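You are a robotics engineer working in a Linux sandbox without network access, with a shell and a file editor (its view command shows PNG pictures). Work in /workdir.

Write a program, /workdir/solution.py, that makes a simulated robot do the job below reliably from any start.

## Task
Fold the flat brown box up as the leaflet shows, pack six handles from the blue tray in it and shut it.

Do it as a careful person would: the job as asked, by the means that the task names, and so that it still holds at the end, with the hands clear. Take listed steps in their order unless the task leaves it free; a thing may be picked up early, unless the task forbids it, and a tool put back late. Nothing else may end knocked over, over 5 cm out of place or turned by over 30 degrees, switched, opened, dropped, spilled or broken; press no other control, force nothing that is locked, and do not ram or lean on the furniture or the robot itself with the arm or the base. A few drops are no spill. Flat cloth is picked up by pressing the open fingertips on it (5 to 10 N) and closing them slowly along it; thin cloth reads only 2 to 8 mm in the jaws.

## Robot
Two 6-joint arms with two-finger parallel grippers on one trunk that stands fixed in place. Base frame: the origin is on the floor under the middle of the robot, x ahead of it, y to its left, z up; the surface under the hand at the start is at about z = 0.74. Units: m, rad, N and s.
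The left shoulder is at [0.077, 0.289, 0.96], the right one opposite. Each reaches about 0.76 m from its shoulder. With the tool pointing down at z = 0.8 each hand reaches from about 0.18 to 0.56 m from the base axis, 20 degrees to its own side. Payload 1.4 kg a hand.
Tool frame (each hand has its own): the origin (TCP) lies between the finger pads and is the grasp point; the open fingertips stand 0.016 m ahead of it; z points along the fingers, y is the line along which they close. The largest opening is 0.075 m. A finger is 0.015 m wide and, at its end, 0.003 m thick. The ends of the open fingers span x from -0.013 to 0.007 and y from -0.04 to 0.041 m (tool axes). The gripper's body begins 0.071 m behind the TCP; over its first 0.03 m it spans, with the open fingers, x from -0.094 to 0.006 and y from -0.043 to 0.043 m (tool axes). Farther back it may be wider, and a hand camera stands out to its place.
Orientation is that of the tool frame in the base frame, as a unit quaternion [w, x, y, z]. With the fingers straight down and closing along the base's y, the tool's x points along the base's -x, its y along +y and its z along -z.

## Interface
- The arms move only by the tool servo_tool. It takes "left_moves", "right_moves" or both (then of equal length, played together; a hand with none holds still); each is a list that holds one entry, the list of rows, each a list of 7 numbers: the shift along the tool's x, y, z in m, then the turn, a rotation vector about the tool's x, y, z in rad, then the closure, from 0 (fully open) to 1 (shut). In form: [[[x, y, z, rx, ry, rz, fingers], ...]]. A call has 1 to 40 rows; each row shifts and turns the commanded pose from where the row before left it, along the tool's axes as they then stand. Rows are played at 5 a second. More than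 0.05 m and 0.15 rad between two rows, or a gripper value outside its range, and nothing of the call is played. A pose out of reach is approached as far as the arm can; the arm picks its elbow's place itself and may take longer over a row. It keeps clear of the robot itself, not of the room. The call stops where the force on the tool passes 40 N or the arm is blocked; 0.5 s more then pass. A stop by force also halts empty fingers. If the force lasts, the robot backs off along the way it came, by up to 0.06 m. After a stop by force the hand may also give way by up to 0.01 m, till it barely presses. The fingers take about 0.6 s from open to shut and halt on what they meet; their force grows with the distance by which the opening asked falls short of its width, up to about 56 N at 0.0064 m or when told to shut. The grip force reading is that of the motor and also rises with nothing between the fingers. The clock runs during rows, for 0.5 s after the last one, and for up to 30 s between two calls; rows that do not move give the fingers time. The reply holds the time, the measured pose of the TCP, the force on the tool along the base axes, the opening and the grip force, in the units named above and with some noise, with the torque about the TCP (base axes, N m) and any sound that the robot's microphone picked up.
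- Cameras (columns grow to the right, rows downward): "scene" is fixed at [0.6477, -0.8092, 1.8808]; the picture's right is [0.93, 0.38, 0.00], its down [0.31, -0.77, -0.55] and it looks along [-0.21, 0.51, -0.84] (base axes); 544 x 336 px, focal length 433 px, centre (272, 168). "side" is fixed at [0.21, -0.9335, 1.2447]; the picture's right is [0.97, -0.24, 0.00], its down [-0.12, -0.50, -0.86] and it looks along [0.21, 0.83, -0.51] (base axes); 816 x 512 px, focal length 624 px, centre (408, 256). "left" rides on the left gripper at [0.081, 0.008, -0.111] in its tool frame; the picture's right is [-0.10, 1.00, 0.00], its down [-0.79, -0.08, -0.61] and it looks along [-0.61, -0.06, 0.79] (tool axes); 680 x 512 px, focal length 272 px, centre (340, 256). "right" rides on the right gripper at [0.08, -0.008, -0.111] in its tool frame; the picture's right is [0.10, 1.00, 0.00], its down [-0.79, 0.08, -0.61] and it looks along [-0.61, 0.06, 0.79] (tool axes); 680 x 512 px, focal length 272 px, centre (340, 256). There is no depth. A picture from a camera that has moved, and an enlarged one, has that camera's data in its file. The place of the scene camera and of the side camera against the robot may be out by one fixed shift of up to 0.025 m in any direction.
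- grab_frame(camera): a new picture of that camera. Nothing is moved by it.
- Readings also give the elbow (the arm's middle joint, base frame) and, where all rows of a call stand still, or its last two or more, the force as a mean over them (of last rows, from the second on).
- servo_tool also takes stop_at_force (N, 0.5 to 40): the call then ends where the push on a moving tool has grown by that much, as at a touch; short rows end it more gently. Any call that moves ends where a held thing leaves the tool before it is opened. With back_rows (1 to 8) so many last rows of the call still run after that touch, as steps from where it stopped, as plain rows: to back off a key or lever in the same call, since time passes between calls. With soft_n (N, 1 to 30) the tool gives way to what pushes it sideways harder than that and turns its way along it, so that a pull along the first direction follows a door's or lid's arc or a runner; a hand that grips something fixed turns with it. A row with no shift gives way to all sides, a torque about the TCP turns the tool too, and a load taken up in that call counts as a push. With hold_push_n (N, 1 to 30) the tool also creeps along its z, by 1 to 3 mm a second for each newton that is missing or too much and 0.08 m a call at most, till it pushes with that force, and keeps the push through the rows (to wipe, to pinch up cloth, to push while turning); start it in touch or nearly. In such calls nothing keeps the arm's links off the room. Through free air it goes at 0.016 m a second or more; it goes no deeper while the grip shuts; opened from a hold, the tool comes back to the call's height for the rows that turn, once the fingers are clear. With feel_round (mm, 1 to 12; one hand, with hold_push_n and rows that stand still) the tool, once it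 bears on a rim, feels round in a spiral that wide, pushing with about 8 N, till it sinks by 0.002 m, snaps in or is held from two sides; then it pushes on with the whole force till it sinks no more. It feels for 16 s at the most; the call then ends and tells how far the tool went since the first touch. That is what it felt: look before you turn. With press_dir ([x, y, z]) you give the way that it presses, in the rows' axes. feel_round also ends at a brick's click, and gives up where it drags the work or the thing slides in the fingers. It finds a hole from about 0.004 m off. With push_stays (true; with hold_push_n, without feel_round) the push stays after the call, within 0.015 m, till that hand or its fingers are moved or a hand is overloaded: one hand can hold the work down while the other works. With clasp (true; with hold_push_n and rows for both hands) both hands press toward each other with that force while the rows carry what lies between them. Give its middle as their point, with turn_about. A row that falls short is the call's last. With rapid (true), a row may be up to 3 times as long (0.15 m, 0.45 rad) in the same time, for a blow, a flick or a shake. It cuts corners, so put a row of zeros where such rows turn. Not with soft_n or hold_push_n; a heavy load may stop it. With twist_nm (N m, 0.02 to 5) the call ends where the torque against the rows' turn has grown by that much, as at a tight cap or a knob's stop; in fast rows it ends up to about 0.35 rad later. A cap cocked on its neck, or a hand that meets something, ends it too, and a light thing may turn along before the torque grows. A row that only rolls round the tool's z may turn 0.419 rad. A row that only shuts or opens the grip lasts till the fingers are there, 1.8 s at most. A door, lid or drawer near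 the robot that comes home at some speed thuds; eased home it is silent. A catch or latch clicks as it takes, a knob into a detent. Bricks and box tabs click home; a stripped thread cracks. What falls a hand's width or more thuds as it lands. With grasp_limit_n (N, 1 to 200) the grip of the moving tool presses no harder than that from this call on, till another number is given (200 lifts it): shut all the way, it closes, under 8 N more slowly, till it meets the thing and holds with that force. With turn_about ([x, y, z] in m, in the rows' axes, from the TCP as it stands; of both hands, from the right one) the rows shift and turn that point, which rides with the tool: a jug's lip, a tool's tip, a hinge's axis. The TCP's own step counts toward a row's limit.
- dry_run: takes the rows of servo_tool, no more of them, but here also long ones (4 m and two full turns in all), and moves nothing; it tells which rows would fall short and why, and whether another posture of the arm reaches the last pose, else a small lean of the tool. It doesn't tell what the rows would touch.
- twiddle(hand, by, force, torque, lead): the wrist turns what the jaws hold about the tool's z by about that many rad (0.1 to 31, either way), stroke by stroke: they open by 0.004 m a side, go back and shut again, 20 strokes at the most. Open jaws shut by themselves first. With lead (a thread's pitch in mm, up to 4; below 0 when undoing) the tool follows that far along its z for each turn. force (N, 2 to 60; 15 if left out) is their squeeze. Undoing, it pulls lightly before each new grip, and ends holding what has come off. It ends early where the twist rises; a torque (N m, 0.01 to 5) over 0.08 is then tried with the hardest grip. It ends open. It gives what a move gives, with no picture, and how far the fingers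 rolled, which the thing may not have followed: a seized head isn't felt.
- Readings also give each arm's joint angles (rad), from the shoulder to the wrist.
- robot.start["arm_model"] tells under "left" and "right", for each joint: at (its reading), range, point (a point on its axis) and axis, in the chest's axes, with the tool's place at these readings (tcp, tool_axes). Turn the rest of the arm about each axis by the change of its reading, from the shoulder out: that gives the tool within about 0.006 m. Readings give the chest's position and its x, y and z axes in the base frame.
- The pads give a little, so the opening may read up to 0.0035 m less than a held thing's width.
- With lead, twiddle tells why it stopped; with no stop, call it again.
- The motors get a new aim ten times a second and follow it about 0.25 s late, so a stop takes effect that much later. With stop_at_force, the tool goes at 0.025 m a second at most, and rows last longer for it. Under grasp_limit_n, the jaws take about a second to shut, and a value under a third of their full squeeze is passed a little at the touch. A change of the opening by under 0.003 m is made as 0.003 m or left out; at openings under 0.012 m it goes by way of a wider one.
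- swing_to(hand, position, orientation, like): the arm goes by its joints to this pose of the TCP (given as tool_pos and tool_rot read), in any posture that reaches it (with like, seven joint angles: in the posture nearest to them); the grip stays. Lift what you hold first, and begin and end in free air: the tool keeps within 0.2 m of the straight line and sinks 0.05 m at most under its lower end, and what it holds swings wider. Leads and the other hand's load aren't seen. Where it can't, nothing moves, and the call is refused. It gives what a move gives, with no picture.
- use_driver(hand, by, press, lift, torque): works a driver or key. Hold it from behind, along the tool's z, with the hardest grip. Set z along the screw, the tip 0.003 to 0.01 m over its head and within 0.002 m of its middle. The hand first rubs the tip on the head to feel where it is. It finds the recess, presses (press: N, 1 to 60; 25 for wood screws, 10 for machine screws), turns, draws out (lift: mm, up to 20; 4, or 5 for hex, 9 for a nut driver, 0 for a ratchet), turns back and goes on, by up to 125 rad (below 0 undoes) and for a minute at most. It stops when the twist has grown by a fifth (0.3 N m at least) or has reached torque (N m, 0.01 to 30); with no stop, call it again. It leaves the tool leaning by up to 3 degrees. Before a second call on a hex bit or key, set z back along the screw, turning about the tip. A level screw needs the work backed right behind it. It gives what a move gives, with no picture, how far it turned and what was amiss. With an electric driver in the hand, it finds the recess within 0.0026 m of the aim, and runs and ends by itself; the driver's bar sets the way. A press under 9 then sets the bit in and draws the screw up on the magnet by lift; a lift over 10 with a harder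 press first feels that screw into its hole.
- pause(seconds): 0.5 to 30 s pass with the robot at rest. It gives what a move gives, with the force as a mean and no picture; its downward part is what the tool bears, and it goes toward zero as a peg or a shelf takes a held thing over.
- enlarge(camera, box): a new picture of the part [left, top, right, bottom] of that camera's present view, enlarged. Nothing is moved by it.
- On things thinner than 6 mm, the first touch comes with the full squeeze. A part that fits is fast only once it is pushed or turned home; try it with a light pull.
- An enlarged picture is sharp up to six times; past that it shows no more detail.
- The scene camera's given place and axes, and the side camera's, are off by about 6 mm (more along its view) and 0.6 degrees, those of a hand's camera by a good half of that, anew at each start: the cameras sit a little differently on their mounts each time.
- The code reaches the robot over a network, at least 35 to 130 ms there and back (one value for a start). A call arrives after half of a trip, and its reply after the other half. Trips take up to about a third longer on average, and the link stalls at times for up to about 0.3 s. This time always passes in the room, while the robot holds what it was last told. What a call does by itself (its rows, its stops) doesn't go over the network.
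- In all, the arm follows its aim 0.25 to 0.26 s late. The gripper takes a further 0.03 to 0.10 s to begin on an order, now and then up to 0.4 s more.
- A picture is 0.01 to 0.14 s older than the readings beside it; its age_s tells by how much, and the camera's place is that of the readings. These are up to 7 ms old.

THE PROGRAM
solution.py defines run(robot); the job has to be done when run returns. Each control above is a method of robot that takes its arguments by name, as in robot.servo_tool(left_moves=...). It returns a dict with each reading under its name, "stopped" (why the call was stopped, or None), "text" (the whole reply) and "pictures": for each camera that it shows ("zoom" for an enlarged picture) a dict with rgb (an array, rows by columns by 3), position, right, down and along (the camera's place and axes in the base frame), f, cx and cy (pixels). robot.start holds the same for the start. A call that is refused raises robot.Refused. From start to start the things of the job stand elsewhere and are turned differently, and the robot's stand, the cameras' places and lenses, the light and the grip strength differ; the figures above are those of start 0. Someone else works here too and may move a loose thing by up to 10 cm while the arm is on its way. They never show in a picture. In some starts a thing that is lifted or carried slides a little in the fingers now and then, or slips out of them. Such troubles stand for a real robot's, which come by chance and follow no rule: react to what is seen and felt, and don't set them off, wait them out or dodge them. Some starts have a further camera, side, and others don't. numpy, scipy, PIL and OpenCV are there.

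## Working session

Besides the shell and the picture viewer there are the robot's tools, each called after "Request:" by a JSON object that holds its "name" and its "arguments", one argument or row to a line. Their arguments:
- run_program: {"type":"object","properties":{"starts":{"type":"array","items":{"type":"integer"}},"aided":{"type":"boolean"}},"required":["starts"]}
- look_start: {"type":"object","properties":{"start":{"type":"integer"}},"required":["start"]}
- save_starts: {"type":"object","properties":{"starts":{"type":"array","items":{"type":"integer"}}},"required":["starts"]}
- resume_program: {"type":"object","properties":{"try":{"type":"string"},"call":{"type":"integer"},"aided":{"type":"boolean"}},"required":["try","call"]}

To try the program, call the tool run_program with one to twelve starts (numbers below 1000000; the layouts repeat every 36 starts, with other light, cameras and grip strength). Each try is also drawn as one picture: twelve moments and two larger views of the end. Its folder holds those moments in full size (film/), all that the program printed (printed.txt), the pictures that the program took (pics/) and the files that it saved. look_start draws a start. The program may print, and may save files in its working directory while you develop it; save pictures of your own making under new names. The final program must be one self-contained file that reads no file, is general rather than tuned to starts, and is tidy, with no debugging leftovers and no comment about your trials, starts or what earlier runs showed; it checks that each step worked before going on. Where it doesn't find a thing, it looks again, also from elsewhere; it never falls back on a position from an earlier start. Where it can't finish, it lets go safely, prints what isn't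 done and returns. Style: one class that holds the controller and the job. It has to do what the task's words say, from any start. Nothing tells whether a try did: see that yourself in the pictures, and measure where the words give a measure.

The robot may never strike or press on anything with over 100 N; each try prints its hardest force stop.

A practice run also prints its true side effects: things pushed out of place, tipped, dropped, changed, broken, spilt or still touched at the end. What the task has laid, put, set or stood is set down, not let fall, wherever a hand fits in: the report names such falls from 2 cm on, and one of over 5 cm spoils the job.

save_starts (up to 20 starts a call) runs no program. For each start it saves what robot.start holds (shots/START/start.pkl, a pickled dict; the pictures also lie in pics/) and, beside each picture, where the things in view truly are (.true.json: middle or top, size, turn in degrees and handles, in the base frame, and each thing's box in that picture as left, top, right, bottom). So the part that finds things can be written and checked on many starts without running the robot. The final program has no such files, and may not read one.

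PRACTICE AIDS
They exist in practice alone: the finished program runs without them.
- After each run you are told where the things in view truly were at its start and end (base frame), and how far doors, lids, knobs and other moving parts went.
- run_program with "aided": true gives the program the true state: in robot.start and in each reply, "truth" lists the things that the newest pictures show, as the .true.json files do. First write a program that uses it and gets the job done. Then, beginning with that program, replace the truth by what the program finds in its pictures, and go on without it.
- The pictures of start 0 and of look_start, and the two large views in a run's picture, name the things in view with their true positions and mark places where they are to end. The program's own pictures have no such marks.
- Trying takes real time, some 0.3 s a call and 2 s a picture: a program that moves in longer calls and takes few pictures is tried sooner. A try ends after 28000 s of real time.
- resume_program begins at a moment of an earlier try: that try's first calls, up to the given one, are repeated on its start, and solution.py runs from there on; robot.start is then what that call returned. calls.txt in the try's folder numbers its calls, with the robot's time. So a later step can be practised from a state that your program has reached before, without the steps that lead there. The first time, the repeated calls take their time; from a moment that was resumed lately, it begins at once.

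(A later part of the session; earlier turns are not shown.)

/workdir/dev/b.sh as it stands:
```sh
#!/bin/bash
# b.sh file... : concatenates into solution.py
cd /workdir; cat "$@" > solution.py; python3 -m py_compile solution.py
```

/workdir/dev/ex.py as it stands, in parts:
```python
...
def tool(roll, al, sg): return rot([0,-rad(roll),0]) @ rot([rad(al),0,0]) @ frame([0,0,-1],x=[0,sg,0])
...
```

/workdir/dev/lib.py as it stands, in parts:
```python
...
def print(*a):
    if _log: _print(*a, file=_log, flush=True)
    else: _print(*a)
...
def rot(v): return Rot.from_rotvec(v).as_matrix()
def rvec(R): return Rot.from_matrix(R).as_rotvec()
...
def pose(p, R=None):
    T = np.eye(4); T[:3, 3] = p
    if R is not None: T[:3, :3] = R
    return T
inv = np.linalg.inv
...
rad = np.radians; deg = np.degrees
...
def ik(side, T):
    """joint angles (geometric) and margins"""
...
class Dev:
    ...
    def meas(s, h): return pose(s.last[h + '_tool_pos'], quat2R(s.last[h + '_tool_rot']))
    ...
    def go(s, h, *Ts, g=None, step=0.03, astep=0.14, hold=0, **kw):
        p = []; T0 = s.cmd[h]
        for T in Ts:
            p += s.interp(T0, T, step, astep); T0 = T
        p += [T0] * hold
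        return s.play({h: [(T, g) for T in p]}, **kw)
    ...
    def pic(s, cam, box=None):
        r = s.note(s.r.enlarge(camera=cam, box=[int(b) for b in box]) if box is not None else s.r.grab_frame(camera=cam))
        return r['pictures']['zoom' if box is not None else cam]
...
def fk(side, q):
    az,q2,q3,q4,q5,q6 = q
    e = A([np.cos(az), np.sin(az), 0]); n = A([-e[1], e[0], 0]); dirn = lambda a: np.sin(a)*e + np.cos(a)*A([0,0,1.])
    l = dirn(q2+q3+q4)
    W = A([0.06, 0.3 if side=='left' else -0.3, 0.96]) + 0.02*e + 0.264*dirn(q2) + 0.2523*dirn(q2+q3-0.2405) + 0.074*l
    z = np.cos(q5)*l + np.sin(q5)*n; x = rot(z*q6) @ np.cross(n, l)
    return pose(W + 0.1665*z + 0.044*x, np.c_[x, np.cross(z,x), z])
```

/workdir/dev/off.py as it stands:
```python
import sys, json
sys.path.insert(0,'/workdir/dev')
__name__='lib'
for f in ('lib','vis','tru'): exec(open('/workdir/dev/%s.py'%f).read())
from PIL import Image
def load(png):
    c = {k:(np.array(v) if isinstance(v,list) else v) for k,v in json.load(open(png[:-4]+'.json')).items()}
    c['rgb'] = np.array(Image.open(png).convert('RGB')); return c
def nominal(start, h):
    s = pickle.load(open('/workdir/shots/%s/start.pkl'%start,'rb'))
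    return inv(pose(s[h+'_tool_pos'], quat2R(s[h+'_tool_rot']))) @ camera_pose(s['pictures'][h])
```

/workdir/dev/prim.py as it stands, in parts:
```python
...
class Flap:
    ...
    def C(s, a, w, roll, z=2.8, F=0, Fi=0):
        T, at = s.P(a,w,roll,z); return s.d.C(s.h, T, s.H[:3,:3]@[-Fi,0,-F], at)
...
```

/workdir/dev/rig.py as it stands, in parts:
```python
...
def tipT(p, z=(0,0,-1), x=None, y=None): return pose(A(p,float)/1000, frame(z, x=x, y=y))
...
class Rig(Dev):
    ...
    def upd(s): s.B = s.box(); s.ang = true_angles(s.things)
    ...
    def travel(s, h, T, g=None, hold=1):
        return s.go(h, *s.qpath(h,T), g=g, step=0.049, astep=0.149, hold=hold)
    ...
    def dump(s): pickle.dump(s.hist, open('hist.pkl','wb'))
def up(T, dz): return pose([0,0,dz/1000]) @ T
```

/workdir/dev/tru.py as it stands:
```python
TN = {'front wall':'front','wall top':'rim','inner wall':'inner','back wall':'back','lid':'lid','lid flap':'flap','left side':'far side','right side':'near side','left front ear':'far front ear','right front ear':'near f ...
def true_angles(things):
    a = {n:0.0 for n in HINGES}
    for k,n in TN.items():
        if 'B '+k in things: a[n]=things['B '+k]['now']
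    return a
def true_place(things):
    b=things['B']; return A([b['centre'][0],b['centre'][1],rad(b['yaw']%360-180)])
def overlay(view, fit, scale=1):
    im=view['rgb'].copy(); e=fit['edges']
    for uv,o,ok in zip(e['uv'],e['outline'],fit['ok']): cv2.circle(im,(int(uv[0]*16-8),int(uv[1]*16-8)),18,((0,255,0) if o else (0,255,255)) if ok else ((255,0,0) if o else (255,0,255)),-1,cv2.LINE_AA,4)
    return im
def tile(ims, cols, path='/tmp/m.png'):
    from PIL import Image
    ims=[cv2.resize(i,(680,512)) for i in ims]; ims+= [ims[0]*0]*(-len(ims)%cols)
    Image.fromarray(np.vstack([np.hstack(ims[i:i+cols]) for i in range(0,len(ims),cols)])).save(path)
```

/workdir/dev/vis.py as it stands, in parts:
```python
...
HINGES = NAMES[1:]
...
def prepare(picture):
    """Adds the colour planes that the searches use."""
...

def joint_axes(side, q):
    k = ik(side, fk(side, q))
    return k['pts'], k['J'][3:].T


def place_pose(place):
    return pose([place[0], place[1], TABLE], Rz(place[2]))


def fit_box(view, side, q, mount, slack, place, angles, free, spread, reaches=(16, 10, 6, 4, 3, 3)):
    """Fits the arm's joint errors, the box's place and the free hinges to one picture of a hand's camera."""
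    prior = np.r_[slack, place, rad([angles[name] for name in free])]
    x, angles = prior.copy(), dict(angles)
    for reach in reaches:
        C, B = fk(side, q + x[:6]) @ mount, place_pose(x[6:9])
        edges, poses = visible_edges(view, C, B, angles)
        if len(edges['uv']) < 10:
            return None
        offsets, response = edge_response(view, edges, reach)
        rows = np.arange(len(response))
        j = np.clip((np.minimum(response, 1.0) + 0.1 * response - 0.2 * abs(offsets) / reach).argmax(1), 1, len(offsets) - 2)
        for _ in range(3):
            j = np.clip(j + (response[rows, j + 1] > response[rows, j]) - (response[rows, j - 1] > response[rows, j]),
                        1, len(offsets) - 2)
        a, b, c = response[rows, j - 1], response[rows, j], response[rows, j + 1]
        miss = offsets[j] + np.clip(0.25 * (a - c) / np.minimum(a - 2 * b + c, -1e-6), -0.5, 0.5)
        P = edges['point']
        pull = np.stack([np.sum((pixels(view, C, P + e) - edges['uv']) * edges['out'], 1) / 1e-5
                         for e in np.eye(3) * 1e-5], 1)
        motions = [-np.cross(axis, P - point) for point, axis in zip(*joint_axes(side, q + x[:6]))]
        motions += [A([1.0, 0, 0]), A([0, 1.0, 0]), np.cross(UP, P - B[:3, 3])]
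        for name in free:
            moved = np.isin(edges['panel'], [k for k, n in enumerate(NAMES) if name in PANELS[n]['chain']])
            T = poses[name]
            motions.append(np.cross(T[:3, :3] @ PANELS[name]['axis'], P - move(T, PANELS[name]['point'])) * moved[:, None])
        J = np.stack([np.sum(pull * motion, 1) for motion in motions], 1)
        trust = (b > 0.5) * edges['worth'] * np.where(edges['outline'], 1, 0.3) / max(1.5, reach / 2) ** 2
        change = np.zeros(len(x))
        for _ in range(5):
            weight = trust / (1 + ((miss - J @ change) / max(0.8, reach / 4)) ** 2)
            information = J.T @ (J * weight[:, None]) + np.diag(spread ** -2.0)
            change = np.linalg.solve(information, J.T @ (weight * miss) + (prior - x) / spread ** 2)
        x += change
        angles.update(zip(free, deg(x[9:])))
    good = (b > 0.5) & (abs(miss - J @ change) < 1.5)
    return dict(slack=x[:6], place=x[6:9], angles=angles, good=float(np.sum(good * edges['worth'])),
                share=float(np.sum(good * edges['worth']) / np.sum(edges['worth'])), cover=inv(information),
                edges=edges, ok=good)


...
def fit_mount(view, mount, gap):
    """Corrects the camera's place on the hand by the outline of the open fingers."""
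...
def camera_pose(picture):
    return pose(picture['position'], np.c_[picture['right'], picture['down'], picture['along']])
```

```bash
cd /workdir; rm dev/cache_*; cat > dev/f4.py <<'E'
def run(robot):
    d = Rig(robot); out=[]
    def shot(h, tag):
        c=d.pic(h); d.upd(); out.append(dict(h=h,tag=tag,M=d.meas(h),cmd=d.cmd[h].copy(),gap=d.last[h+'_finger_gap'],c=c,things=dict(d.things),last={k:v for k,v in d.last.items() if k not in('truth','text')}))
    d.travel('left', d.park['left'])
    s=np.sin(rad(35)); c=np.cos(rad(35))
    for p,z,x in (([0,0,90],[0,0,-1],[-1,0,0]),([0,0,90],[0,0,-1],[0,-1,0]),([0,0,90],[0,0,-1],[-.2,1,0]),([60,0,60],[s,0,-c],[0,-1,0]),([-20,0,60],[-s,0,-c],[0,-1,0]),
        ([0,60,60],[0,s,-c],[-1,0,0]),([0,60,60],[0,-s,-c],[-1,0,0]),([0,-150,90],[0,0,-1],[-1,0,0]),([0,-200,90],[0,0,-1],[0,-1,0]),([-60,-200,60],[0,0,-1],[0,-1,0]),([60,-200,60],[0,0,-1],[0,-1,0]),([0,-100,180],[.4,0,-1],[-1,0,0]),([50,100,60],[0.1,0,-1],[0,1,0])):
        d.travel('right', d.C('right', tipT(p,z,x=x)), g=0, hold=2); shot('right','free')
    T=tipT([0,-20,2.8],[0,.3,-1],x=[-1,0,0]); T[2,3]+=0.011
    d.travel('right', d.C('right', up(T,30)), hold=2); shot('right','free')
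    for F in (10,20):
        d.go('right', d.C('right', T, [0,0,-F]), hold=1); shot('right','load%d'%F)
    d.go('right', d.C('right', up(T,60)))
    d.travel('right', d.park['right'])
    for p,z,x in (([0,140,70],[0,-0.4,-1],[-1,0,0]),([-60,100,70],[0.1,-0.4,-1],[0,1,0]),([0,60,90],[.3,-0.7,-1],[0,1,0])):
        d.travel('left', d.C('left', tipT(p,z,x=x)), g=0, hold=2); shot('left','free')
    pickle.dump(out,open('shots.pkl','wb')); d.dump()
E
dev/b.sh dev/lib.py dev/vis.py dev/tru.py dev/rig.py dev/prim.py dev/f4.py
```

```text
(no output)
```

Request:
{"name": "run_program", "arguments": {
  "starts": [0,10,18,5,7,15],
  "aided": true
}}

```text
start 0: the program ran to its end; ended at 61 s after 43 calls; force stops 0; side effects: none; picture: runs/024_start0/film.png
truly, at the start (base frame, m): flat brown box middle [0.385, -0.231, 0.741], turned -180.0 degrees; handle middle [0.368, 0.07, 0.757], turned 73.0 degrees; flat brown box inside top [0.385, -0.233, 0.743], turned -180.0 degrees; handle middle [0.399, 0.135, 0.757], turned 63.0 degrees; handle middle [0.445, 0.034, 0.757], turned 62.0 degrees; handle middle [0.476, 0.099, 0.757], turned 70.0 degrees; handle middle [0.553, 0.063, 0.757], turned 59.0 degrees; handle middle [0.522, -0.002, 0.757], turned 69.0 degrees; flat brown box right front ear middle [0.274, -0.13, 0.741], turned to -0.0 degrees (shut 90.0, open 0.0); flat brown box front wall middle [0.384, -0.131, 0.741], turned to -0.0 degrees (shut 90.0, open 0.0); flat brown box wall top middle [0.384, -0.103, 0.741], turned to -0.0 degrees (shut 90.0, open 0.0); flat brown box inner wall middle [0.384, -0.076, 0.741], turned to 0.0 degrees (shut 90.0, open 0.0); flat brown box right side middle [0.274, -0.232, 0.741], turned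 to 0.0 degrees (shut 90.0, open 0.0); blue tray middle [0.46, 0.066, 0.746], turned 65.0 degrees; flat brown box left front ear middle [0.495, -0.128, 0.741], turned to -0.0 degrees (shut 90.0, open 0.0); flat brown box right back ear middle [0.275, -0.332, 0.741], turned to 0.0 degrees (shut 90.0, open 0.0)
truly, at the end (base frame, m): flat brown box middle [0.384, -0.232, 0.741], turned -180.0 degrees; handle middle [0.368, 0.07, 0.757], turned 73.0 degrees; flat brown box inside top [0.384, -0.234, 0.743], turned -180.0 degrees; handle middle [0.399, 0.135, 0.757], turned 63.0 degrees; handle middle [0.445, 0.034, 0.757], turned 62.0 degrees; handle middle [0.476, 0.099, 0.757], turned 70.0 degrees; handle middle [0.553, 0.063, 0.757], turned 59.0 degrees; handle middle [0.522, -0.002, 0.757], turned 69.0 degrees; flat brown box front wall middle [0.383, -0.131, 0.742], turned to -0.0 degrees (shut 90.0, open 0.0); flat brown box wall top middle [0.383, -0.104, 0.741], turned to -0.0 degrees (shut 90.0, open 0.0); flat brown box inner wall middle [0.383, -0.077, 0.741], turned to -0.0 degrees (shut 90.0, open 0.0); flat brown box right front ear middle [0.273, -0.13, 0.742], turned to -0.0 degrees (shut 90.0, open 0.0); flat brown box left front ear middle [0.494, -0.129, 0.742], turned to -0.0 degrees (shut 90.0, open 0.0); flat brown box right side middle [0.273, -0.233, 0.742], turned to 0.1 degrees (shut 90.0, open 0.0); flat brown box left side middle [0.495, -0.231, 0.742], turned to 0.1 degrees (shut 90.0, open 0.0); flat brown box back wall middle [0.385, -0.333, 0.742], turned to 0.0 degrees (shut 90.0, open 0.0)
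truly, parts that move: flat brown box right front ear turns from 90 (shut) to 0 (open) degrees: -0 at the start, -0 to -0 on the way, -0 at the end; flat brown box front wall turns from 90 (shut) to 0 (open) degrees: -0 at the start, -0 to -0 on the way, -0 at the end; flat brown box wall top turns from 90 (shut) to 0 (open) degrees: -0 at the start, -0 to -0 on the way, -0 at the end; flat brown box inner wall turns from 90 (shut) to 0 (open) degrees: 0 at the start, 0 to 0 on the way, -0 at the end; flat brown box right side turns from 90 (shut) to 0 (open) degrees: 0 at the start, 0 to 0.1 on the way, 0.1 at the end; flat brown box left front ear turns from 90 (shut) to 0 (open) degrees: -0 at the start, -0 to -0 on the way, -0 at the end; flat brown box right back ear turns from 90 (shut) to 0 (open) degrees: 0 at the start, 0 to 0.1 on the way, 0.1 at the end; flat brown box left side turns from 90 (shut) to 0 (open) degrees: 0 at the start, 0 to 0.1 on the way, 0.1 at the end

start 10: the program ran to its end; ended at 60 s after 43 calls; force stops 0; side effects: none; picture: runs/024_start10/film.png
truly, at the start (base frame, m): flat brown box middle [0.405, -0.232, 0.741], turned 171.0 degrees; handle middle [0.522, 0.062, 0.757], turned 88.0 degrees; flat brown box inside top [0.405, -0.234, 0.743], turned 171.0 degrees; handle middle [0.606, 0.052, 0.757], turned 77.0 degrees; handle middle [0.429, 0.0, 0.757], turned 91.0 degrees; handle middle [0.437, 0.072, 0.757], turned 81.0 degrees; handle middle [0.598, -0.019, 0.757], turned 87.0 degrees; handle middle [0.513, -0.01, 0.757], turned 80.0 degrees; flat brown box right front ear middle [0.311, -0.115, 0.741], turned to -0.0 degrees (shut 90.0, open 0.0); flat brown box right side middle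 [0.296, -0.216, 0.741], turned to 0.0 degrees (shut 90.0, open 0.0); flat brown box inner wall middle [0.428, -0.079, 0.741], turned to 0.0 degrees (shut 90.0, open 0.0); blue tray middle [0.517, 0.026, 0.746], turned 83.0 degrees; flat brown box front wall middle [0.42, -0.133, 0.741], turned to -0.0 degrees (shut 90.0, open 0.0); flat brown box wall top middle [0.424, -0.106, 0.741], turned to -0.0 degrees (shut 90.0, open 0.0); flat brown box right back ear middle [0.281, -0.315, 0.741], turned to 0.0 degrees (shut 90.0, open 0.0); flat brown box back wall middle [0.39, -0.332, 0.741], turned to -0.0 degrees (shut 90.0, open 0.0)
truly, at the end (base frame, m): flat brown box middle [0.405, -0.232, 0.741], turned 171.0 degrees; handle middle [0.522, 0.062, 0.757], turned 88.0 degrees; flat brown box inside top [0.405, -0.234, 0.743], turned 171.0 degrees; handle middle [0.606, 0.052, 0.757], turned 77.0 degrees; handle middle [0.429, 0.0, 0.757], turned 91.0 degrees; handle middle [0.437, 0.072, 0.757], turned 81.0 degrees; handle middle [0.598, -0.019, 0.757], turned 87.0 degrees; handle middle [0.513, -0.01, 0.757], turned 80.0 degrees; flat brown box front wall middle [0.42, -0.133, 0.741], turned to -0.0 degrees (shut 90.0, open 0.0); flat brown box wall top middle [0.424, -0.106, 0.741], turned to -0.0 degrees (shut 90.0, open 0.0); flat brown box inner wall middle [0.428, -0.079, 0.741], turned to -0.0 degrees (shut 90.0, open 0.0); flat brown box right front ear middle [0.311, -0.115, 0.742], turned to -0.0 degrees (shut 90.0, open 0.0); flat brown box right side middle [0.296, -0.216, 0.742], turned to 0.1 degrees (shut 90.0, open 0.0); flat brown box left front ear middle [0.53, -0.148, 0.742], turned to -0.0 degrees (shut 90.0, open 0.0); flat brown box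 left side middle [0.515, -0.249, 0.742], turned to 0.1 degrees (shut 90.0, open 0.0); flat brown box back wall middle [0.39, -0.332, 0.742], turned to 0.0 degrees (shut 90.0, open 0.0)
truly, parts that move: flat brown box right front ear turns from 90 (shut) to 0 (open) degrees: -0 at the start, -0 to -0 on the way, -0 at the end; flat brown box right side turns from 90 (shut) to 0 (open) degrees: 0 at the start, 0 to 0.1 on the way, 0.1 at the end; flat brown box inner wall turns from 90 (shut) to 0 (open) degrees: 0 at the start, 0 to 0 on the way, -0 at the end; flat brown box front wall turns from 90 (shut) to 0 (open) degrees: -0 at the start, -0 to -0 on the way, -0 at the end; flat brown box wall top turns from 90 (shut) to 0 (open) degrees: -0 at the start, -0 to -0 on the way, -0 at the end; flat brown box right back ear turns from 90 (shut) to 0 (open) degrees: 0 at the start, 0 to 0.1 on the way, 0.1 at the end; flat brown box back wall turns from 90 (shut) to 0 (open) degrees: -0 at the start, -0 to 0.1 on the way, 0 at the end; flat brown box left front ear turns from 90 (shut) to 0 (open) degrees: -0 at the start, -0 to -0 on the way, -0 at the end

start 18: the program ran to its end; ended at 61 s after 43 calls; force stops 0; side effects: none; picture: runs/024_start18/film.png
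truly, at the start (base frame, m): flat brown box middle [0.377, -0.239, 0.741], turned -177.0 degrees; handle middle [0.483, 0.075, 0.757], turned -87.0 degrees; flat brown box inside top [0.377, -0.241, 0.743], turned -177.0 degrees; handle middle [0.399, 0.067, 0.757], turned -80.0 degrees; handle middle [0.393, 0.139, 0.757], turned -88.0 degrees; handle middle [0.308, 0.132, 0.757], turned -81.0 degrees; handle middle [0.477, 0.146, 0.757], turned -77.0 degrees; handle middle [0.314, 0.06, 0.757], turned -91.0 degrees; blue tray middle [0.396, 0.103, 0.746], turned -85.0 degrees; flat brown box right front ear middle [0.262, -0.142, 0.741], turned to -0.0 degrees (shut 90.0, open 0.0); flat brown box front wall middle [0.372, -0.139, 0.741], turned to -0.0 degrees (shut 90.0, open 0.0); flat brown box wall top middle [0.371, -0.111, 0.741], turned to -0.0 degrees (shut 90.0, open 0.0); flat brown box inner wall middle [0.37, -0.085, 0.741], turned to 0.0 degrees (shut 90.0, open 0.0); flat brown box right side middle [0.267, -0.245, 0.741], turned to 0.0 degrees (shut 90.0, open 0.0); flat brown box left front ear middle [0.483, -0.132, 0.741], turned to -0.0 degrees (shut 90.0, open 0.0); flat brown box left side middle [0.488, -0.234, 0.741], turned to 0.0 degrees (shut 90.0, open 0.0)
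truly, at the end (base frame, m): flat brown box middle [0.377, -0.24, 0.741], turned -177.0 degrees; handle middle [0.483, 0.075, 0.757], turned -87.0 degrees; flat brown box inside top [0.377, -0.241, 0.743], turned -177.0 degrees; handle middle [0.399, 0.067, 0.757], turned -80.0 degrees; handle middle [0.393, 0.139, 0.757], turned -88.0 degrees; handle middle [0.308, 0.132, 0.757], turned -81.0 degrees; handle middle [0.477, 0.146, 0.757], turned -77.0 degrees; handle middle [0.314, 0.06, 0.757], turned -91.0 degrees; flat brown box front wall middle [0.372, -0.139, 0.742], turned to -0.0 degrees (shut 90.0, open 0.0); flat brown box wall top middle [0.371, -0.112, 0.742], turned to -0.0 degrees (shut 90.0, open 0.0); flat brown box inner wall middle [0.369, -0.085, 0.741], turned to -0.0 degrees (shut 90.0, open 0.0); flat brown box right front ear middle [0.261, -0.142, 0.742], turned to -0.0 degrees (shut 90.0, open 0.0); flat brown box right side middle [0.266, -0.245, 0.742], turned to 0.1 degrees (shut 90.0, open 0.0); flat brown box left front ear middle [0.482, -0.132, 0.742], turned to -0.0 degrees (shut 90.0, open 0.0); flat brown box left side middle [0.487, -0.234, 0.742], turned to 0.1 degrees (shut 90.0, open 0.0); flat brown box back wall middle [0.381, -0.34, 0.741], turned to 0.0 degrees (shut 90.0, open 0.0)
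truly, parts that move: flat brown box right front ear turns from 90 (shut) to 0 (open) degrees: -0 at the start, -0 to -0 on the way, -0 at the end; flat brown box front wall turns from 90 (shut) to 0 (open) degrees: -0 at the start, -0 to -0 on the way, -0 at the end; flat brown box wall top turns from 90 (shut) to 0 (open) degrees: -0 at the start, -0 to -0 on the way, -0 at the end; flat brown box inner wall turns from 90 (shut) to 0 (open) degrees: 0 at the start, 0 to 0 on the way, -0 at the end; flat brown box right side turns from 90 (shut) to 0 (open) degrees: 0 at the start, 0 to 0.1 on the way, 0.1 at the end; flat brown box left front ear turns from 90 (shut) to 0 (open) degrees: -0 at the start, -0 to -0 on the way, -0 at the end; flat brown box left side turns from 90 (shut) to 0 (open) degrees: 0 at the start, 0 to 0.1 on the way, 0.1 at the end; flat brown box back wall turns from 90 (shut) to 0 (open) degrees: -0 at the start, -0 to 0.1 on the way, 0 at the end

start 5: the program ran to its end; ended at 61 s after 43 calls; force stops 0; side effects: none; picture: runs/024_start5/film.png
truly, at the start (base frame, m): flat brown box middle [0.43, -0.17, 0.741], turned 180.0 degrees; handle middle [0.514, 0.126, 0.757], turned -80.0 degrees; flat brown box inside top [0.43, -0.172, 0.743], turned 180.0 degrees; handle middle [0.333, 0.162, 0.757], turned -74.0 degrees; handle middle [0.499, 0.197, 0.757], turned -70.0 degrees; handle middle [0.416, 0.179, 0.757], turned -81.0 degrees; handle middle [0.431, 0.109, 0.757], turned -73.0 degrees; handle middle [0.348, 0.091, 0.757], turned -84.0 degrees; flat brown box right front ear middle [0.32, -0.067, 0.741], turned to -0.0 degrees (shut 90.0, open 0.0); flat brown box right side middle [0.319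, -0.17, 0.741], turned to 0.0 degrees (shut 90.0, open 0.0); flat brown box front wall middle [0.43, -0.069, 0.741], turned to -0.0 degrees (shut 90.0, open 0.0); flat brown box wall top middle [0.43, -0.042, 0.741], turned to -0.0 degrees (shut 90.0, open 0.0); flat brown box inner wall middle [0.43, -0.015, 0.741], turned to 0.0 degrees (shut 90.0, open 0.0); flat brown box right back ear middle [0.319, -0.27, 0.741], turned to 0.0 degrees (shut 90.0, open 0.0); flat brown box back wall middle [0.43, -0.271, 0.741], turned to -0.0 degrees (shut 90.0, open 0.0); flat brown box left front ear middle [0.541, -0.068, 0.741], turned to -0.0 degrees (shut 90.0, open 0.0)
truly, at the end (base frame, m): flat brown box middle [0.43, -0.17, 0.741], turned 180.0 degrees; handle middle [0.514, 0.126, 0.757], turned -80.0 degrees; flat brown box inside top [0.43, -0.172, 0.743], turned 180.0 degrees; handle middle [0.333, 0.162, 0.757], turned -74.0 degrees; handle middle [0.499, 0.197, 0.757], turned -70.0 degrees; handle middle [0.416, 0.179, 0.757], turned -81.0 degrees; handle middle [0.431, 0.109, 0.757], turned -73.0 degrees; handle middle [0.348, 0.091, 0.757], turned -84.0 degrees; flat brown box front wall middle [0.43, -0.069, 0.742], turned to -0.0 degrees (shut 90.0, open 0.0); flat brown box wall top middle [0.43, -0.042, 0.741], turned to -0.0 degrees (shut 90.0, open 0.0); flat brown box inner wall middle [0.43, -0.015, 0.741], turned to -0.0 degrees (shut 90.0, open 0.0); flat brown box right front ear middle [0.32, -0.067, 0.742], turned to -0.0 degrees (shut 90.0, open 0.0); flat brown box left front ear middle [0.541, -0.068, 0.742], turned to -0.0 degrees (shut 90.0, open 0.0); flat brown box right side middle [0.319, -0.17, 0.742], turned to 0.1 degrees (shut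 90.0, open 0.0); flat brown box left side middle [0.541, -0.17, 0.742], turned to 0.1 degrees (shut 90.0, open 0.0); flat brown box right lid wing middle [0.329, -0.369, 0.741], turned to 0.0 degrees (shut 90.0, open 0.0)
truly, parts that move: flat brown box right front ear turns from 90 (shut) to 0 (open) degrees: -0 at the start, -0 to -0 on the way, -0 at the end; flat brown box right side turns from 90 (shut) to 0 (open) degrees: 0 at the start, 0 to 0.1 on the way, 0.1 at the end; flat brown box front wall turns from 90 (shut) to 0 (open) degrees: -0 at the start, -0 to -0 on the way, -0 at the end; flat brown box wall top turns from 90 (shut) to 0 (open) degrees: -0 at the start, -0 to -0 on the way, -0 at the end; flat brown box inner wall turns from 90 (shut) to 0 (open) degrees: 0 at the start, 0 to 0 on the way, -0 at the end; flat brown box right back ear turns from 90 (shut) to 0 (open) degrees: 0 at the start, 0 to 0.1 on the way, 0.1 at the end; flat brown box back wall turns from 90 (shut) to 0 (open) degrees: -0 at the start, -0 to 0.1 on the way, 0 at the end; flat brown box left front ear turns from 90 (shut) to 0 (open) degrees: -0 at the start, -0 to -0 on the way, -0 at the end

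start 7: the program ran to its end; ended at 59 s after 43 calls; force stops 0; side effects: none; picture: runs/024_start7/film.png
truly, at the start (base frame, m): flat brown box middle [0.405, -0.168, 0.741], turned -167.0 degrees; handle middle [0.383, 0.147, 0.757], turned 82.0 degrees; flat brown box inside top [0.405, -0.169, 0.743], turned -167.0 degrees; handle middle [0.552, 0.128, 0.757], turned 78.0 degrees; handle middle [0.468, 0.137, 0.757], turned 89.0 degrees; handle middle [0.544, 0.056, 0.757], turned 88.0 degrees; handle middle [0.459, 0.066, 0.757], turned 81.0 degrees; handle middle [0.375, 0.076, 0.757], turned 92.0 degrees; flat brown box right front ear middle [0.274, -0.092, 0.741], turned to -0.0 degrees (shut 90.0, open 0.0); flat brown box right side middle [0.297, -0.192, 0.741], turned to -0.0 degrees (shut 90.0, open 0.0); flat brown box front wall middle [0.382, -0.069, 0.741], turned to -0.0 degrees (shut 90.0, open 0.0); blue tray middle [0.463, 0.102, 0.746], turned 84.0 degrees; flat brown box wall top middle [0.376, -0.043, 0.741], turned to -0.0 degrees (shut 90.0, open 0.0); flat brown box inner wall middle [0.37, -0.016, 0.741], turned to 0.0 degrees (shut 90.0, open 0.0); flat brown box right back ear middle [0.319, -0.29, 0.741], turned to 0.0 degrees (shut 90.0, open 0.0); flat brown box back wall middle [0.427, -0.266, 0.741], turned to -0.0 degrees (shut 90.0, open 0.0)
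truly, at the end (base frame, m): flat brown box middle [0.404, -0.168, 0.741], turned -167.0 degrees; handle middle [0.383, 0.147, 0.757], turned 82.0 degrees; flat brown box inside top [0.404, -0.169, 0.743], turned -167.0 degrees; handle middle [0.552, 0.128, 0.757], turned 78.0 degrees; handle middle [0.468, 0.137, 0.757], turned 89.0 degrees; handle middle [0.544, 0.056, 0.757], turned 88.0 degrees; handle middle [0.459, 0.066, 0.757], turned 81.0 degrees; handle middle [0.375, 0.076, 0.757], turned 92.0 degrees; flat brown box front wall middle [0.382, -0.07, 0.742], turned to -0.0 degrees (shut 90.0, open 0.0); flat brown box wall top middle [0.376, -0.043, 0.741], turned to -0.0 degrees (shut 90.0, open 0.0); flat brown box inner wall middle [0.37, -0.017, 0.741], turned to -0.0 degrees (shut 90.0, open 0.0); flat brown box left front ear middle [0.489, -0.043, 0.742], turned to -0.0 degrees (shut 90.0, open 0.0); flat brown box right front ear middle [0.274, -0.092, 0.742], turned to -0.0 degrees (shut 90.0, open 0.0); flat brown box left side middle [0.512, -0.143, 0.742], turned to 0.1 degrees (shut 90.0, open 0.0); flat brown box right side middle [0.296, -0.192, 0.742], turned to 0.1 degrees (shut 90.0, open 0.0); flat brown box back wall middle [0.426, -0.266, 0.741], turned to 0.0 degrees (shut 90.0, open 0.0)
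truly, parts that move: flat brown box right front ear turns from 90 (shut) to 0 (open) degrees: -0 at the start, -0 to -0 on the way, -0 at the end; flat brown box right side turns from 90 (shut) to 0 (open) degrees: -0 at the start, -0 to 0.1 on the way, 0.1 at the end; flat brown box front wall turns from 90 (shut) to 0 (open) degrees: -0 at the start, -0 to -0 on the way, -0 at the end; flat brown box wall top turns from 90 (shut) to 0 (open) degrees: -0 at the start, -0 to -0 on the way, -0 at the end; flat brown box inner wall turns from 90 (shut) to 0 (open) degrees: 0 at the start, 0 to 0 on the way, -0 at the end; flat brown box right back ear turns from 90 (shut) to 0 (open) degrees: 0 at the start, 0 to 0.1 on the way, 0.1 at the end; flat brown box back wall turns from 90 (shut) to 0 (open) degrees: -0 at the start, -0 to 0.1 on the way, 0 at the end; flat brown box left front ear turns from 90 (shut) to 0 (open) degrees: -0 at the start, -0 to -0 on the way, -0 at the end

start 15: the program ran to its end; ended at 59 s after 43 calls; force stops 0; side effects: none; picture: runs/024_start15/film.png
truly, at the start (base frame, m): flat brown box middle [0.403, -0.123, 0.741], turned -172.0 degrees; handle middle [0.452, 0.199, 0.757], turned -109.0 degrees; flat brown box inside top [0.403, -0.125, 0.743], turned -172.0 degrees; handle middle [0.533, 0.176, 0.757], turned -98.0 degrees; handle middle [0.432, 0.13, 0.757], turned -101.0 degrees; handle middle [0.514, 0.107, 0.757], turned -108.0 degrees; handle middle [0.35, 0.153, 0.757], turned -112.0 degrees; handle middle [0.37, 0.223, 0.757], turned -102.0 degrees; flat brown box right front ear middle [0.279, -0.038, 0.741], turned to -0.0 degrees (shut 90.0, open 0.0); flat brown box right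 side middle [0.293, -0.139, 0.741], turned to 0.0 degrees (shut 90.0, open 0.0); flat brown box front wall middle [0.388, -0.023, 0.741], turned to -0.0 degrees (shut 90.0, open 0.0); flat brown box wall top middle [0.384, 0.004, 0.741], turned to -0.0 degrees (shut 90.0, open 0.0); flat brown box inner wall middle [0.38, 0.03, 0.741], turned to 0.0 degrees (shut 90.0, open 0.0); blue tray middle [0.442, 0.165, 0.746], turned -106.0 degrees; flat brown box right back ear middle [0.308, -0.238, 0.741], turned to 0.0 degrees (shut 90.0, open 0.0); flat brown box back wall middle [0.417, -0.223, 0.741], turned to -0.0 degrees (shut 90.0, open 0.0)
truly, at the end (base frame, m): flat brown box middle [0.402, -0.124, 0.741], turned -172.0 degrees; handle middle [0.452, 0.199, 0.757], turned -109.0 degrees; flat brown box inside top [0.402, -0.125, 0.743], turned -172.0 degrees; handle middle [0.533, 0.176, 0.757], turned -98.0 degrees; handle middle [0.432, 0.13, 0.757], turned -101.0 degrees; handle middle [0.514, 0.107, 0.757], turned -108.0 degrees; handle middle [0.35, 0.153, 0.757], turned -112.0 degrees; handle middle [0.37, 0.223, 0.757], turned -102.0 degrees; flat brown box front wall middle [0.388, -0.024, 0.742], turned to -0.0 degrees (shut 90.0, open 0.0); flat brown box wall top middle [0.384, 0.003, 0.741], turned to -0.0 degrees (shut 90.0, open 0.0); flat brown box inner wall middle [0.38, 0.03, 0.741], turned to -0.0 degrees (shut 90.0, open 0.0); flat brown box right front ear middle [0.278, -0.038, 0.742], turned to -0.0 degrees (shut 90.0, open 0.0); flat brown box right side middle [0.293, -0.139, 0.742], turned to 0.1 degrees (shut 90.0, open 0.0); flat brown box left front ear middle [0.497, -0.006, 0.742], turned to -0.0 degrees (shut 90.0, open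 0.0); flat brown box left side middle [0.512, -0.108, 0.742], turned to 0.1 degrees (shut 90.0, open 0.0); flat brown box back wall middle [0.417, -0.223, 0.742], turned to 0.0 degrees (shut 90.0, open 0.0)
truly, parts that move: flat brown box right front ear turns from 90 (shut) to 0 (open) degrees: -0 at the start, -0 to -0 on the way, -0 at the end; flat brown box right side turns from 90 (shut) to 0 (open) degrees: 0 at the start, 0 to 0.1 on the way, 0.1 at the end; flat brown box front wall turns from 90 (shut) to 0 (open) degrees: -0 at the start, -0 to -0 on the way, -0 at the end; flat brown box wall top turns from 90 (shut) to 0 (open) degrees: -0 at the start, -0 to -0 on the way, -0 at the end; flat brown box inner wall turns from 90 (shut) to 0 (open) degrees: 0 at the start, 0 to 0 on the way, -0 at the end; flat brown box right back ear turns from 90 (shut) to 0 (open) degrees: 0 at the start, 0 to 0.1 on the way, 0.1 at the end; flat brown box back wall turns from 90 (shut) to 0 (open) degrees: -0 at the start, -0 to 0.1 on the way, 0 at the end; flat brown box left side turns from 90 (shut) to 0 (open) degrees: 0 at the start, 0 to 0.1 on the way, 0.1 at the end
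```

```bash
cd /workdir; for r in runs/024*; do echo $r; ls -l --time-style=full-iso $r/shots.pkl | cut -c30-; cat $r/log.txt | cut -c1-200; done
```

```text
runs/024_start0
4940 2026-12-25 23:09:00.855356926 +0000 runs/024_start0/shots.pkl
INFEASIBLE right [ 0.2691  0.9548  1.2713  1.5092  0.1531 -1.3486] 0.0670379647750205
runs/024_start10
5172 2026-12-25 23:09:01.495356926 +0000 runs/024_start10/shots.pkl
INFEASIBLE right [ 0.2218  1.0427  1.0975  1.5781  0.2138 -1.2556] 0.04665733278452677
INFEASIBLE left [-0.6702  1.253   0.5203  1.1743 -0.3295 -0.5455] 0.005043228612738093
runs/024_start15
4835 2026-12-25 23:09:45.039356926 +0000 runs/024_start15/shots.pkl
INFEASIBLE right [ 0.5046  1.2528  0.6822  1.7859  0.2062 -1.2675] 0.012533313126405154
NOTE ['right hand out of reach, approached as far as the arm can: row 8 (row 8: joint 4 at its end (1 is at the shoulder); short by 0.005 m and 0.07 rad)']
INFEASIBLE right [ 0.7608  1.3523  0.4559  1.7204 -0.4852  0.7181] 0.0029906245301881684
NOTE ['right hand out of reach, approached as far as the arm can: row 8 (row 8: joint 4 at its end (1 is at the shoulder); short by 0.001 m and 0.087 rad)']
runs/024_start18
4711 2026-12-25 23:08:59.975356926 +0000 runs/024_start18/shots.pkl
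runs/024_start5
5372 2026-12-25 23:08:59.951356926 +0000 runs/024_start5/shots.pkl
INFEASIBLE right [ 0.3655  1.3161  0.5549  1.8497  0.2065 -1.267 ] 0.0063643438124938445
NOTE ['right hand out of reach, approached as far as the arm can: row 8 (row 8: joint 4 at its end (1 is at the shoulder); short by 0.011 m and 0.105 rad)']
INFEASIBLE right [ 0.6186  1.4588  0.2405  1.828  -0.4862  0.7154] -1.1102230246251565e-16
runs/024_start7
4986 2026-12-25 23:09:42.771356926 +0000 runs/024_start7/shots.pkl
INFEASIBLE right [ 0.4347  1.124   0.9417  1.6765  0.1186 -1.3997] 0.031395847240484165
NOTE ['right hand out of reach, approached as far as the arm can: row 9 (row 9: joint 4 at its end (1 is at the shoulder); short by 0.009 m and 0.122 rad)']
```

```bash
cd /workdir; python3 - <<'E'
s=open('dev/vis.py').read()
a=s.index('def joint_axes'); b=s.index('def place_pose')
s=s[:a]+s[b:]
s=s.replace("def fit_box(view, side, q, mount, slack, place, angles, free, spread, reaches=(16, 10, 6, 4, 3, 3)):","def fit_box(view, tool, mount, place, angles, free, spread, reaches=(24, 16, 10, 6, 4, 3, 3)):")
s=s.replace("prior = np.r_[slack, place,","prior = np.r_[np.zeros(6), place,")
s=s.replace("C, B = fk(side, q + x[:6]) @ mount, place_pose(x[6:9])","hand = pose(tool[:3, 3] + x[:3], rot(x[3:6]) @ tool[:3, :3])\n        C, B = hand @ mount, place_pose(x[6:9])")
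s=s.replace("motions = [-np.cross(axis, P - point) for point, axis in zip(*joint_axes(side, q + x[:6]))]","motions = list(-np.eye(3)) + [-np.cross(axis, P - hand[:3, 3]) for axis in np.eye(3)]")
s=s.replace("return dict(slack=x[:6], place","return dict(tool=pose(tool[:3, 3] + x[:3], rot(x[3:6]) @ tool[:3, :3]), place")
open('dev/vis.py','w').write(s)
E
cat > /tmp/t.py <<'E'
exec(open('/workdir/dev/off.py').read())
res={}
for st in (0,10,18,5,7,15):
    S=pickle.load(open('/workdir/runs/024_start%d/shots.pkl'%st,'rb')); mounts={}; res[st]=[]
    print('start',st)
    for s in S:
        h=s['h']; v=prepare(s['c']); M=s['M']; N=inv(M)@camera_pose(s['c'])
        m,n=fit_mount(v,N,s['gap']); mounts.setdefault(h,m); m=mounts[h]
        pl=true_place(s['things']); T=M
        for it in range(2):
            f=fit_box(v,T,m,pl,{n:0. for n in HINGES},[],np.r_[[.004]*3,rad([3]*3),1e-5,1e-5,1e-5], reaches=(40,30,24,16,10,6,4,3,3) if it==0 else (8,5,3,3))
            if f is None: break
            T=f['tool']
        if f is None: print('none'); continue
        q=ik(h,M)['q']; w=rvec(T[:3,:3]@M[:3,:3].T); res[st].append(dict(s,c=None,T=T,fit=f['share'],good=f['good'],cover=f['cover'][:6,:6]))
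        r=lambda a: ' '.join('%5.1f'%x for x in a)
        if st in (0,10): print(h[0],'%-6s'%s['tag'],'%.2f %3.0f'%(f['share'],f['good']),'| dp',r((T-M)[:3,3]*1000),'| w',r(deg(w)),'| tool w',r(deg(M[:3,:3].T@w)),'| dq',r(deg(ik(h,T)['q']-q)))
pickle.dump(res,open('/tmp/res.pkl','wb'))
E
python3 /tmp/t.py
```

```text
start 0
r free   0.93 140 | dp   1.8  -3.1  -0.9 | w  -3.8   2.5   1.2 | tool w   3.8   2.5  -1.3 | dq   1.0   3.2  -4.2   4.2  -3.2  -0.1
r free   0.91 124 | dp   4.3  -5.1   1.2 | w  -4.0   2.1   0.9 | tool w  -2.0   4.0  -0.9 | dq   0.5   3.2  -4.1   4.2  -3.1  -0.4
r free   0.87 109 | dp  -0.8   0.8  -3.8 | w  -3.3   3.2   1.4 | tool w   3.8  -2.6  -1.4 | dq   1.6   3.2  -3.9   4.3  -3.0   0.3
r free   0.98 108 | dp   1.9  -4.1  -4.7 | w  -4.1   1.9  -1.2 | tool w  -1.8   4.0  -1.4 | dq   0.8   2.7  -3.2   3.7  -3.6   0.0
r free   0.98  96 | dp   7.8  -0.9   5.8 | w  -3.4   2.0   3.3 | tool w  -2.1   4.7  -0.9 | dq   1.2   4.2  -7.5   6.3  -3.4  -0.2
r free   0.96  96 | dp   1.3   0.4  -6.4 | w  -3.7   3.0   1.2 | tool w   3.6   3.2   0.8 | dq   1.4   3.1  -4.5   4.6  -3.4   0.3
r free   0.89 112 | dp  10.4  -5.7   7.5 | w  -4.2   1.5   1.9 | tool w   4.2   0.1  -2.4 | dq  -0.1   3.9  -6.9   6.0  -3.3  -1.0
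r free   0.95 141 | dp  -0.3   5.1  -0.7 | w  -2.5   4.0   0.9 | tool w   2.5   4.0  -0.9 | dq   2.2   3.0  -3.6   4.1  -3.2   1.4
r free   0.84 105 | dp   0.1   9.3  -2.4 | w  -2.1   3.9   1.2 | tool w  -3.9   2.1  -1.2 | dq   2.9   2.5  -2.5   3.3  -2.9   1.8
r free   0.92 115 | dp   0.3   8.9  -2.3 | w  -1.5   3.9   1.2 | tool w  -3.9   1.5  -1.2 | dq   3.2   2.6  -2.3   3.1  -2.5   2.1
r free   0.87  93 | dp  -0.6   7.6  -1.8 | w  -2.2   3.8   1.1 | tool w  -3.8   2.2  -1.1 | dq   2.3   2.5  -3.1   4.0  -2.9   1.3
r free   1.00 148 | dp  -1.3   1.8  -7.0 | w  -2.7   3.9  -0.4 | tool w   2.7   3.9  -0.6 | dq   2.0   3.2  -2.3   2.7  -3.7   1.3
r free   0.94 134 | dp   1.3  -6.1  -6.4 | w  -4.3   2.7   0.7 | tool w   2.7  -4.3  -1.1 | dq   0.4   3.3  -4.8   5.5  -3.2  -0.5
r free   0.92 109 | dp   0.4   0.5  -2.4 | w  -3.5   3.1   1.2 | tool w   3.5   3.3  -0.2 | dq   1.7   2.8  -4.1   4.3  -3.5   0.7
r load10 0.92  88 | dp   0.1   1.5  -0.5 | w  -3.2   3.3   1.3 | tool w   3.2   3.5  -0.4 | dq   1.8   2.5  -4.3   4.9  -3.2   0.6
r load20 0.88  82 | dp   0.2   2.9   1.4 | w  -3.1   3.3   1.1 | tool w   3.0   3.6  -0.3 | dq   1.9   2.4  -4.5   5.3  -3.0   0.9
l free   0.92 145 | dp   0.3  -1.0  -0.9 | w  -0.7  -0.5   0.5 | tool w   0.7  -0.6  -0.3 | dq  -0.0  -0.7   1.6  -1.9  -0.1  -0.6
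l free   0.97 147 | dp  -1.4   0.5  -2.9 | w  -1.0   0.3   0.5 | tool w   0.0  -1.0  -0.6 | dq   0.1  -0.7   2.1  -2.3  -0.6  -0.6
l free   0.95 125 | dp  -2.5  -0.1  -2.2 | w  -0.9   0.7  -0.2 | tool w   0.6  -0.9  -0.5 | dq   0.1  -0.4   1.4  -1.4  -1.1  -0.4
start 10
r free   0.97 139 | dp   0.3   2.1  -1.4 | w  -0.4  -3.1   0.7 | tool w  -0.1  -3.1  -0.7 | dq   0.7  -2.4   3.7  -4.2  -0.9   0.0
r free   0.81  91 | dp  -0.1   3.9   2.2 | w  -0.4  -2.7   0.3 | tool w   2.8  -0.0  -0.3 | dq   1.2  -2.0   2.6  -3.0  -1.3   0.9
r free   0.89  81 | dp  -2.0  -0.6   0.9 | w  -0.1  -2.9   1.1 | tool w  -2.9  -0.3  -1.1 | dq   0.1  -2.7   3.6  -3.8  -0.3  -1.0
r free   0.99 107 | dp  -2.6   2.0   7.6 | w  -0.3  -2.3   0.1 | tool w   2.3  -0.1  -0.1 | dq   0.9  -1.8   2.2  -2.3  -1.4   0.1
r free   0.83  67 | dp   1.5   3.3  -4.9 | w   0.4  -3.2   1.0 | tool w   3.1  -0.1  -1.3 | dq   0.7  -2.6   4.4  -5.0  -0.5  -0.1
r free   0.97  98 | dp  -1.2   0.6  -0.6 | w  -0.7  -3.3   0.4 | tool w   0.2  -2.6  -2.3 | dq   0.5  -2.3   3.6  -4.6  -0.9  -0.2
r free   0.94 133 | dp   1.1   3.1  -4.3 | w   0.6  -2.6   0.4 | tool w  -1.0  -2.2   1.1 | dq   0.6  -2.0   3.9  -4.2  -0.6   0.4
r free   0.98 135 | dp  -1.0   1.2  -0.5 | w  -1.0  -2.6   0.5 | tool w   0.5  -2.7  -0.4 | dq   0.3  -2.6   3.7  -3.9  -0.3  -0.1
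r free   0.91  73 | dp  -1.4   4.0   1.6 | w  -0.6  -2.7   0.8 | tool w   2.8   0.2  -0.8 | dq   0.5  -2.9   3.7  -3.6   0.1  -0.2
r free   0.84  73 | dp  -1.0   3.4   1.7 | w  -0.3  -2.8   0.9 | tool w   2.9  -0.1  -0.9 | dq   0.3  -2.9   3.3  -3.3   0.5  -0.6
r free   0.86  83 | dp  -3.0   1.5   2.5 | w  -0.3  -2.9   0.4 | tool w   2.9  -0.1  -0.4 | dq  -0.1  -3.1   4.6  -4.3   0.4  -0.4
r free   0.99 138 | dp  -1.2   0.3   2.6 | w  -1.0  -2.6   0.1 | tool w   0.5  -2.8  -0.3 | dq   0.5  -2.7   2.7  -2.7  -0.9   0.0
r free   0.91 129 | dp  -0.8   0.4   2.6 | w  -0.5  -2.2   0.5 | tool w  -2.3  -0.1  -0.5 | dq   0.5  -1.8   2.6  -2.8  -1.1  -0.2
r free   0.98 119 | dp   0.1   1.0  -0.4 | w  -0.8  -3.1   0.7 | tool w   0.3  -2.9  -1.6 | dq   0.5  -2.3   3.5  -4.3  -0.7  -0.2
r load10 0.98 102 | dp  -1.3   1.6   1.3 | w  -0.9  -3.2   0.1 | tool w   0.4  -3.2  -0.9 | dq   0.6  -2.9   4.3  -4.8  -0.8   0.4
r load20 0.95  97 | dp  -0.7   2.6   2.0 | w  -0.5  -3.2   0.3 | tool w   0.0  -3.0  -1.0 | dq   0.6  -2.8   3.9  -4.4  -0.5   0.3
l free   0.96 143 | dp  -0.9  -3.0  -3.1 | w  -0.7  -1.0   2.1 | tool w   0.5  -1.8  -1.6 | dq  -0.3  -3.8   8.3  -6.5   0.6  -2.5
l free   0.98 116 | dp  -3.2  -1.0  -3.3 | w  -1.1  -0.6   2.3 | tool w  -1.6  -0.8  -1.9 | dq  -0.4  -1.4   3.6  -4.0   0.8  -2.7
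l free   0.93  97 | dp  -4.6  -0.9  -0.9 | w  -1.1   0.4   1.6 | tool w  -0.9  -0.7  -1.6 | dq  -0.4  -1.2   2.8  -2.8   0.3  -2.2
start 18
start 5
start 7
start 15
```

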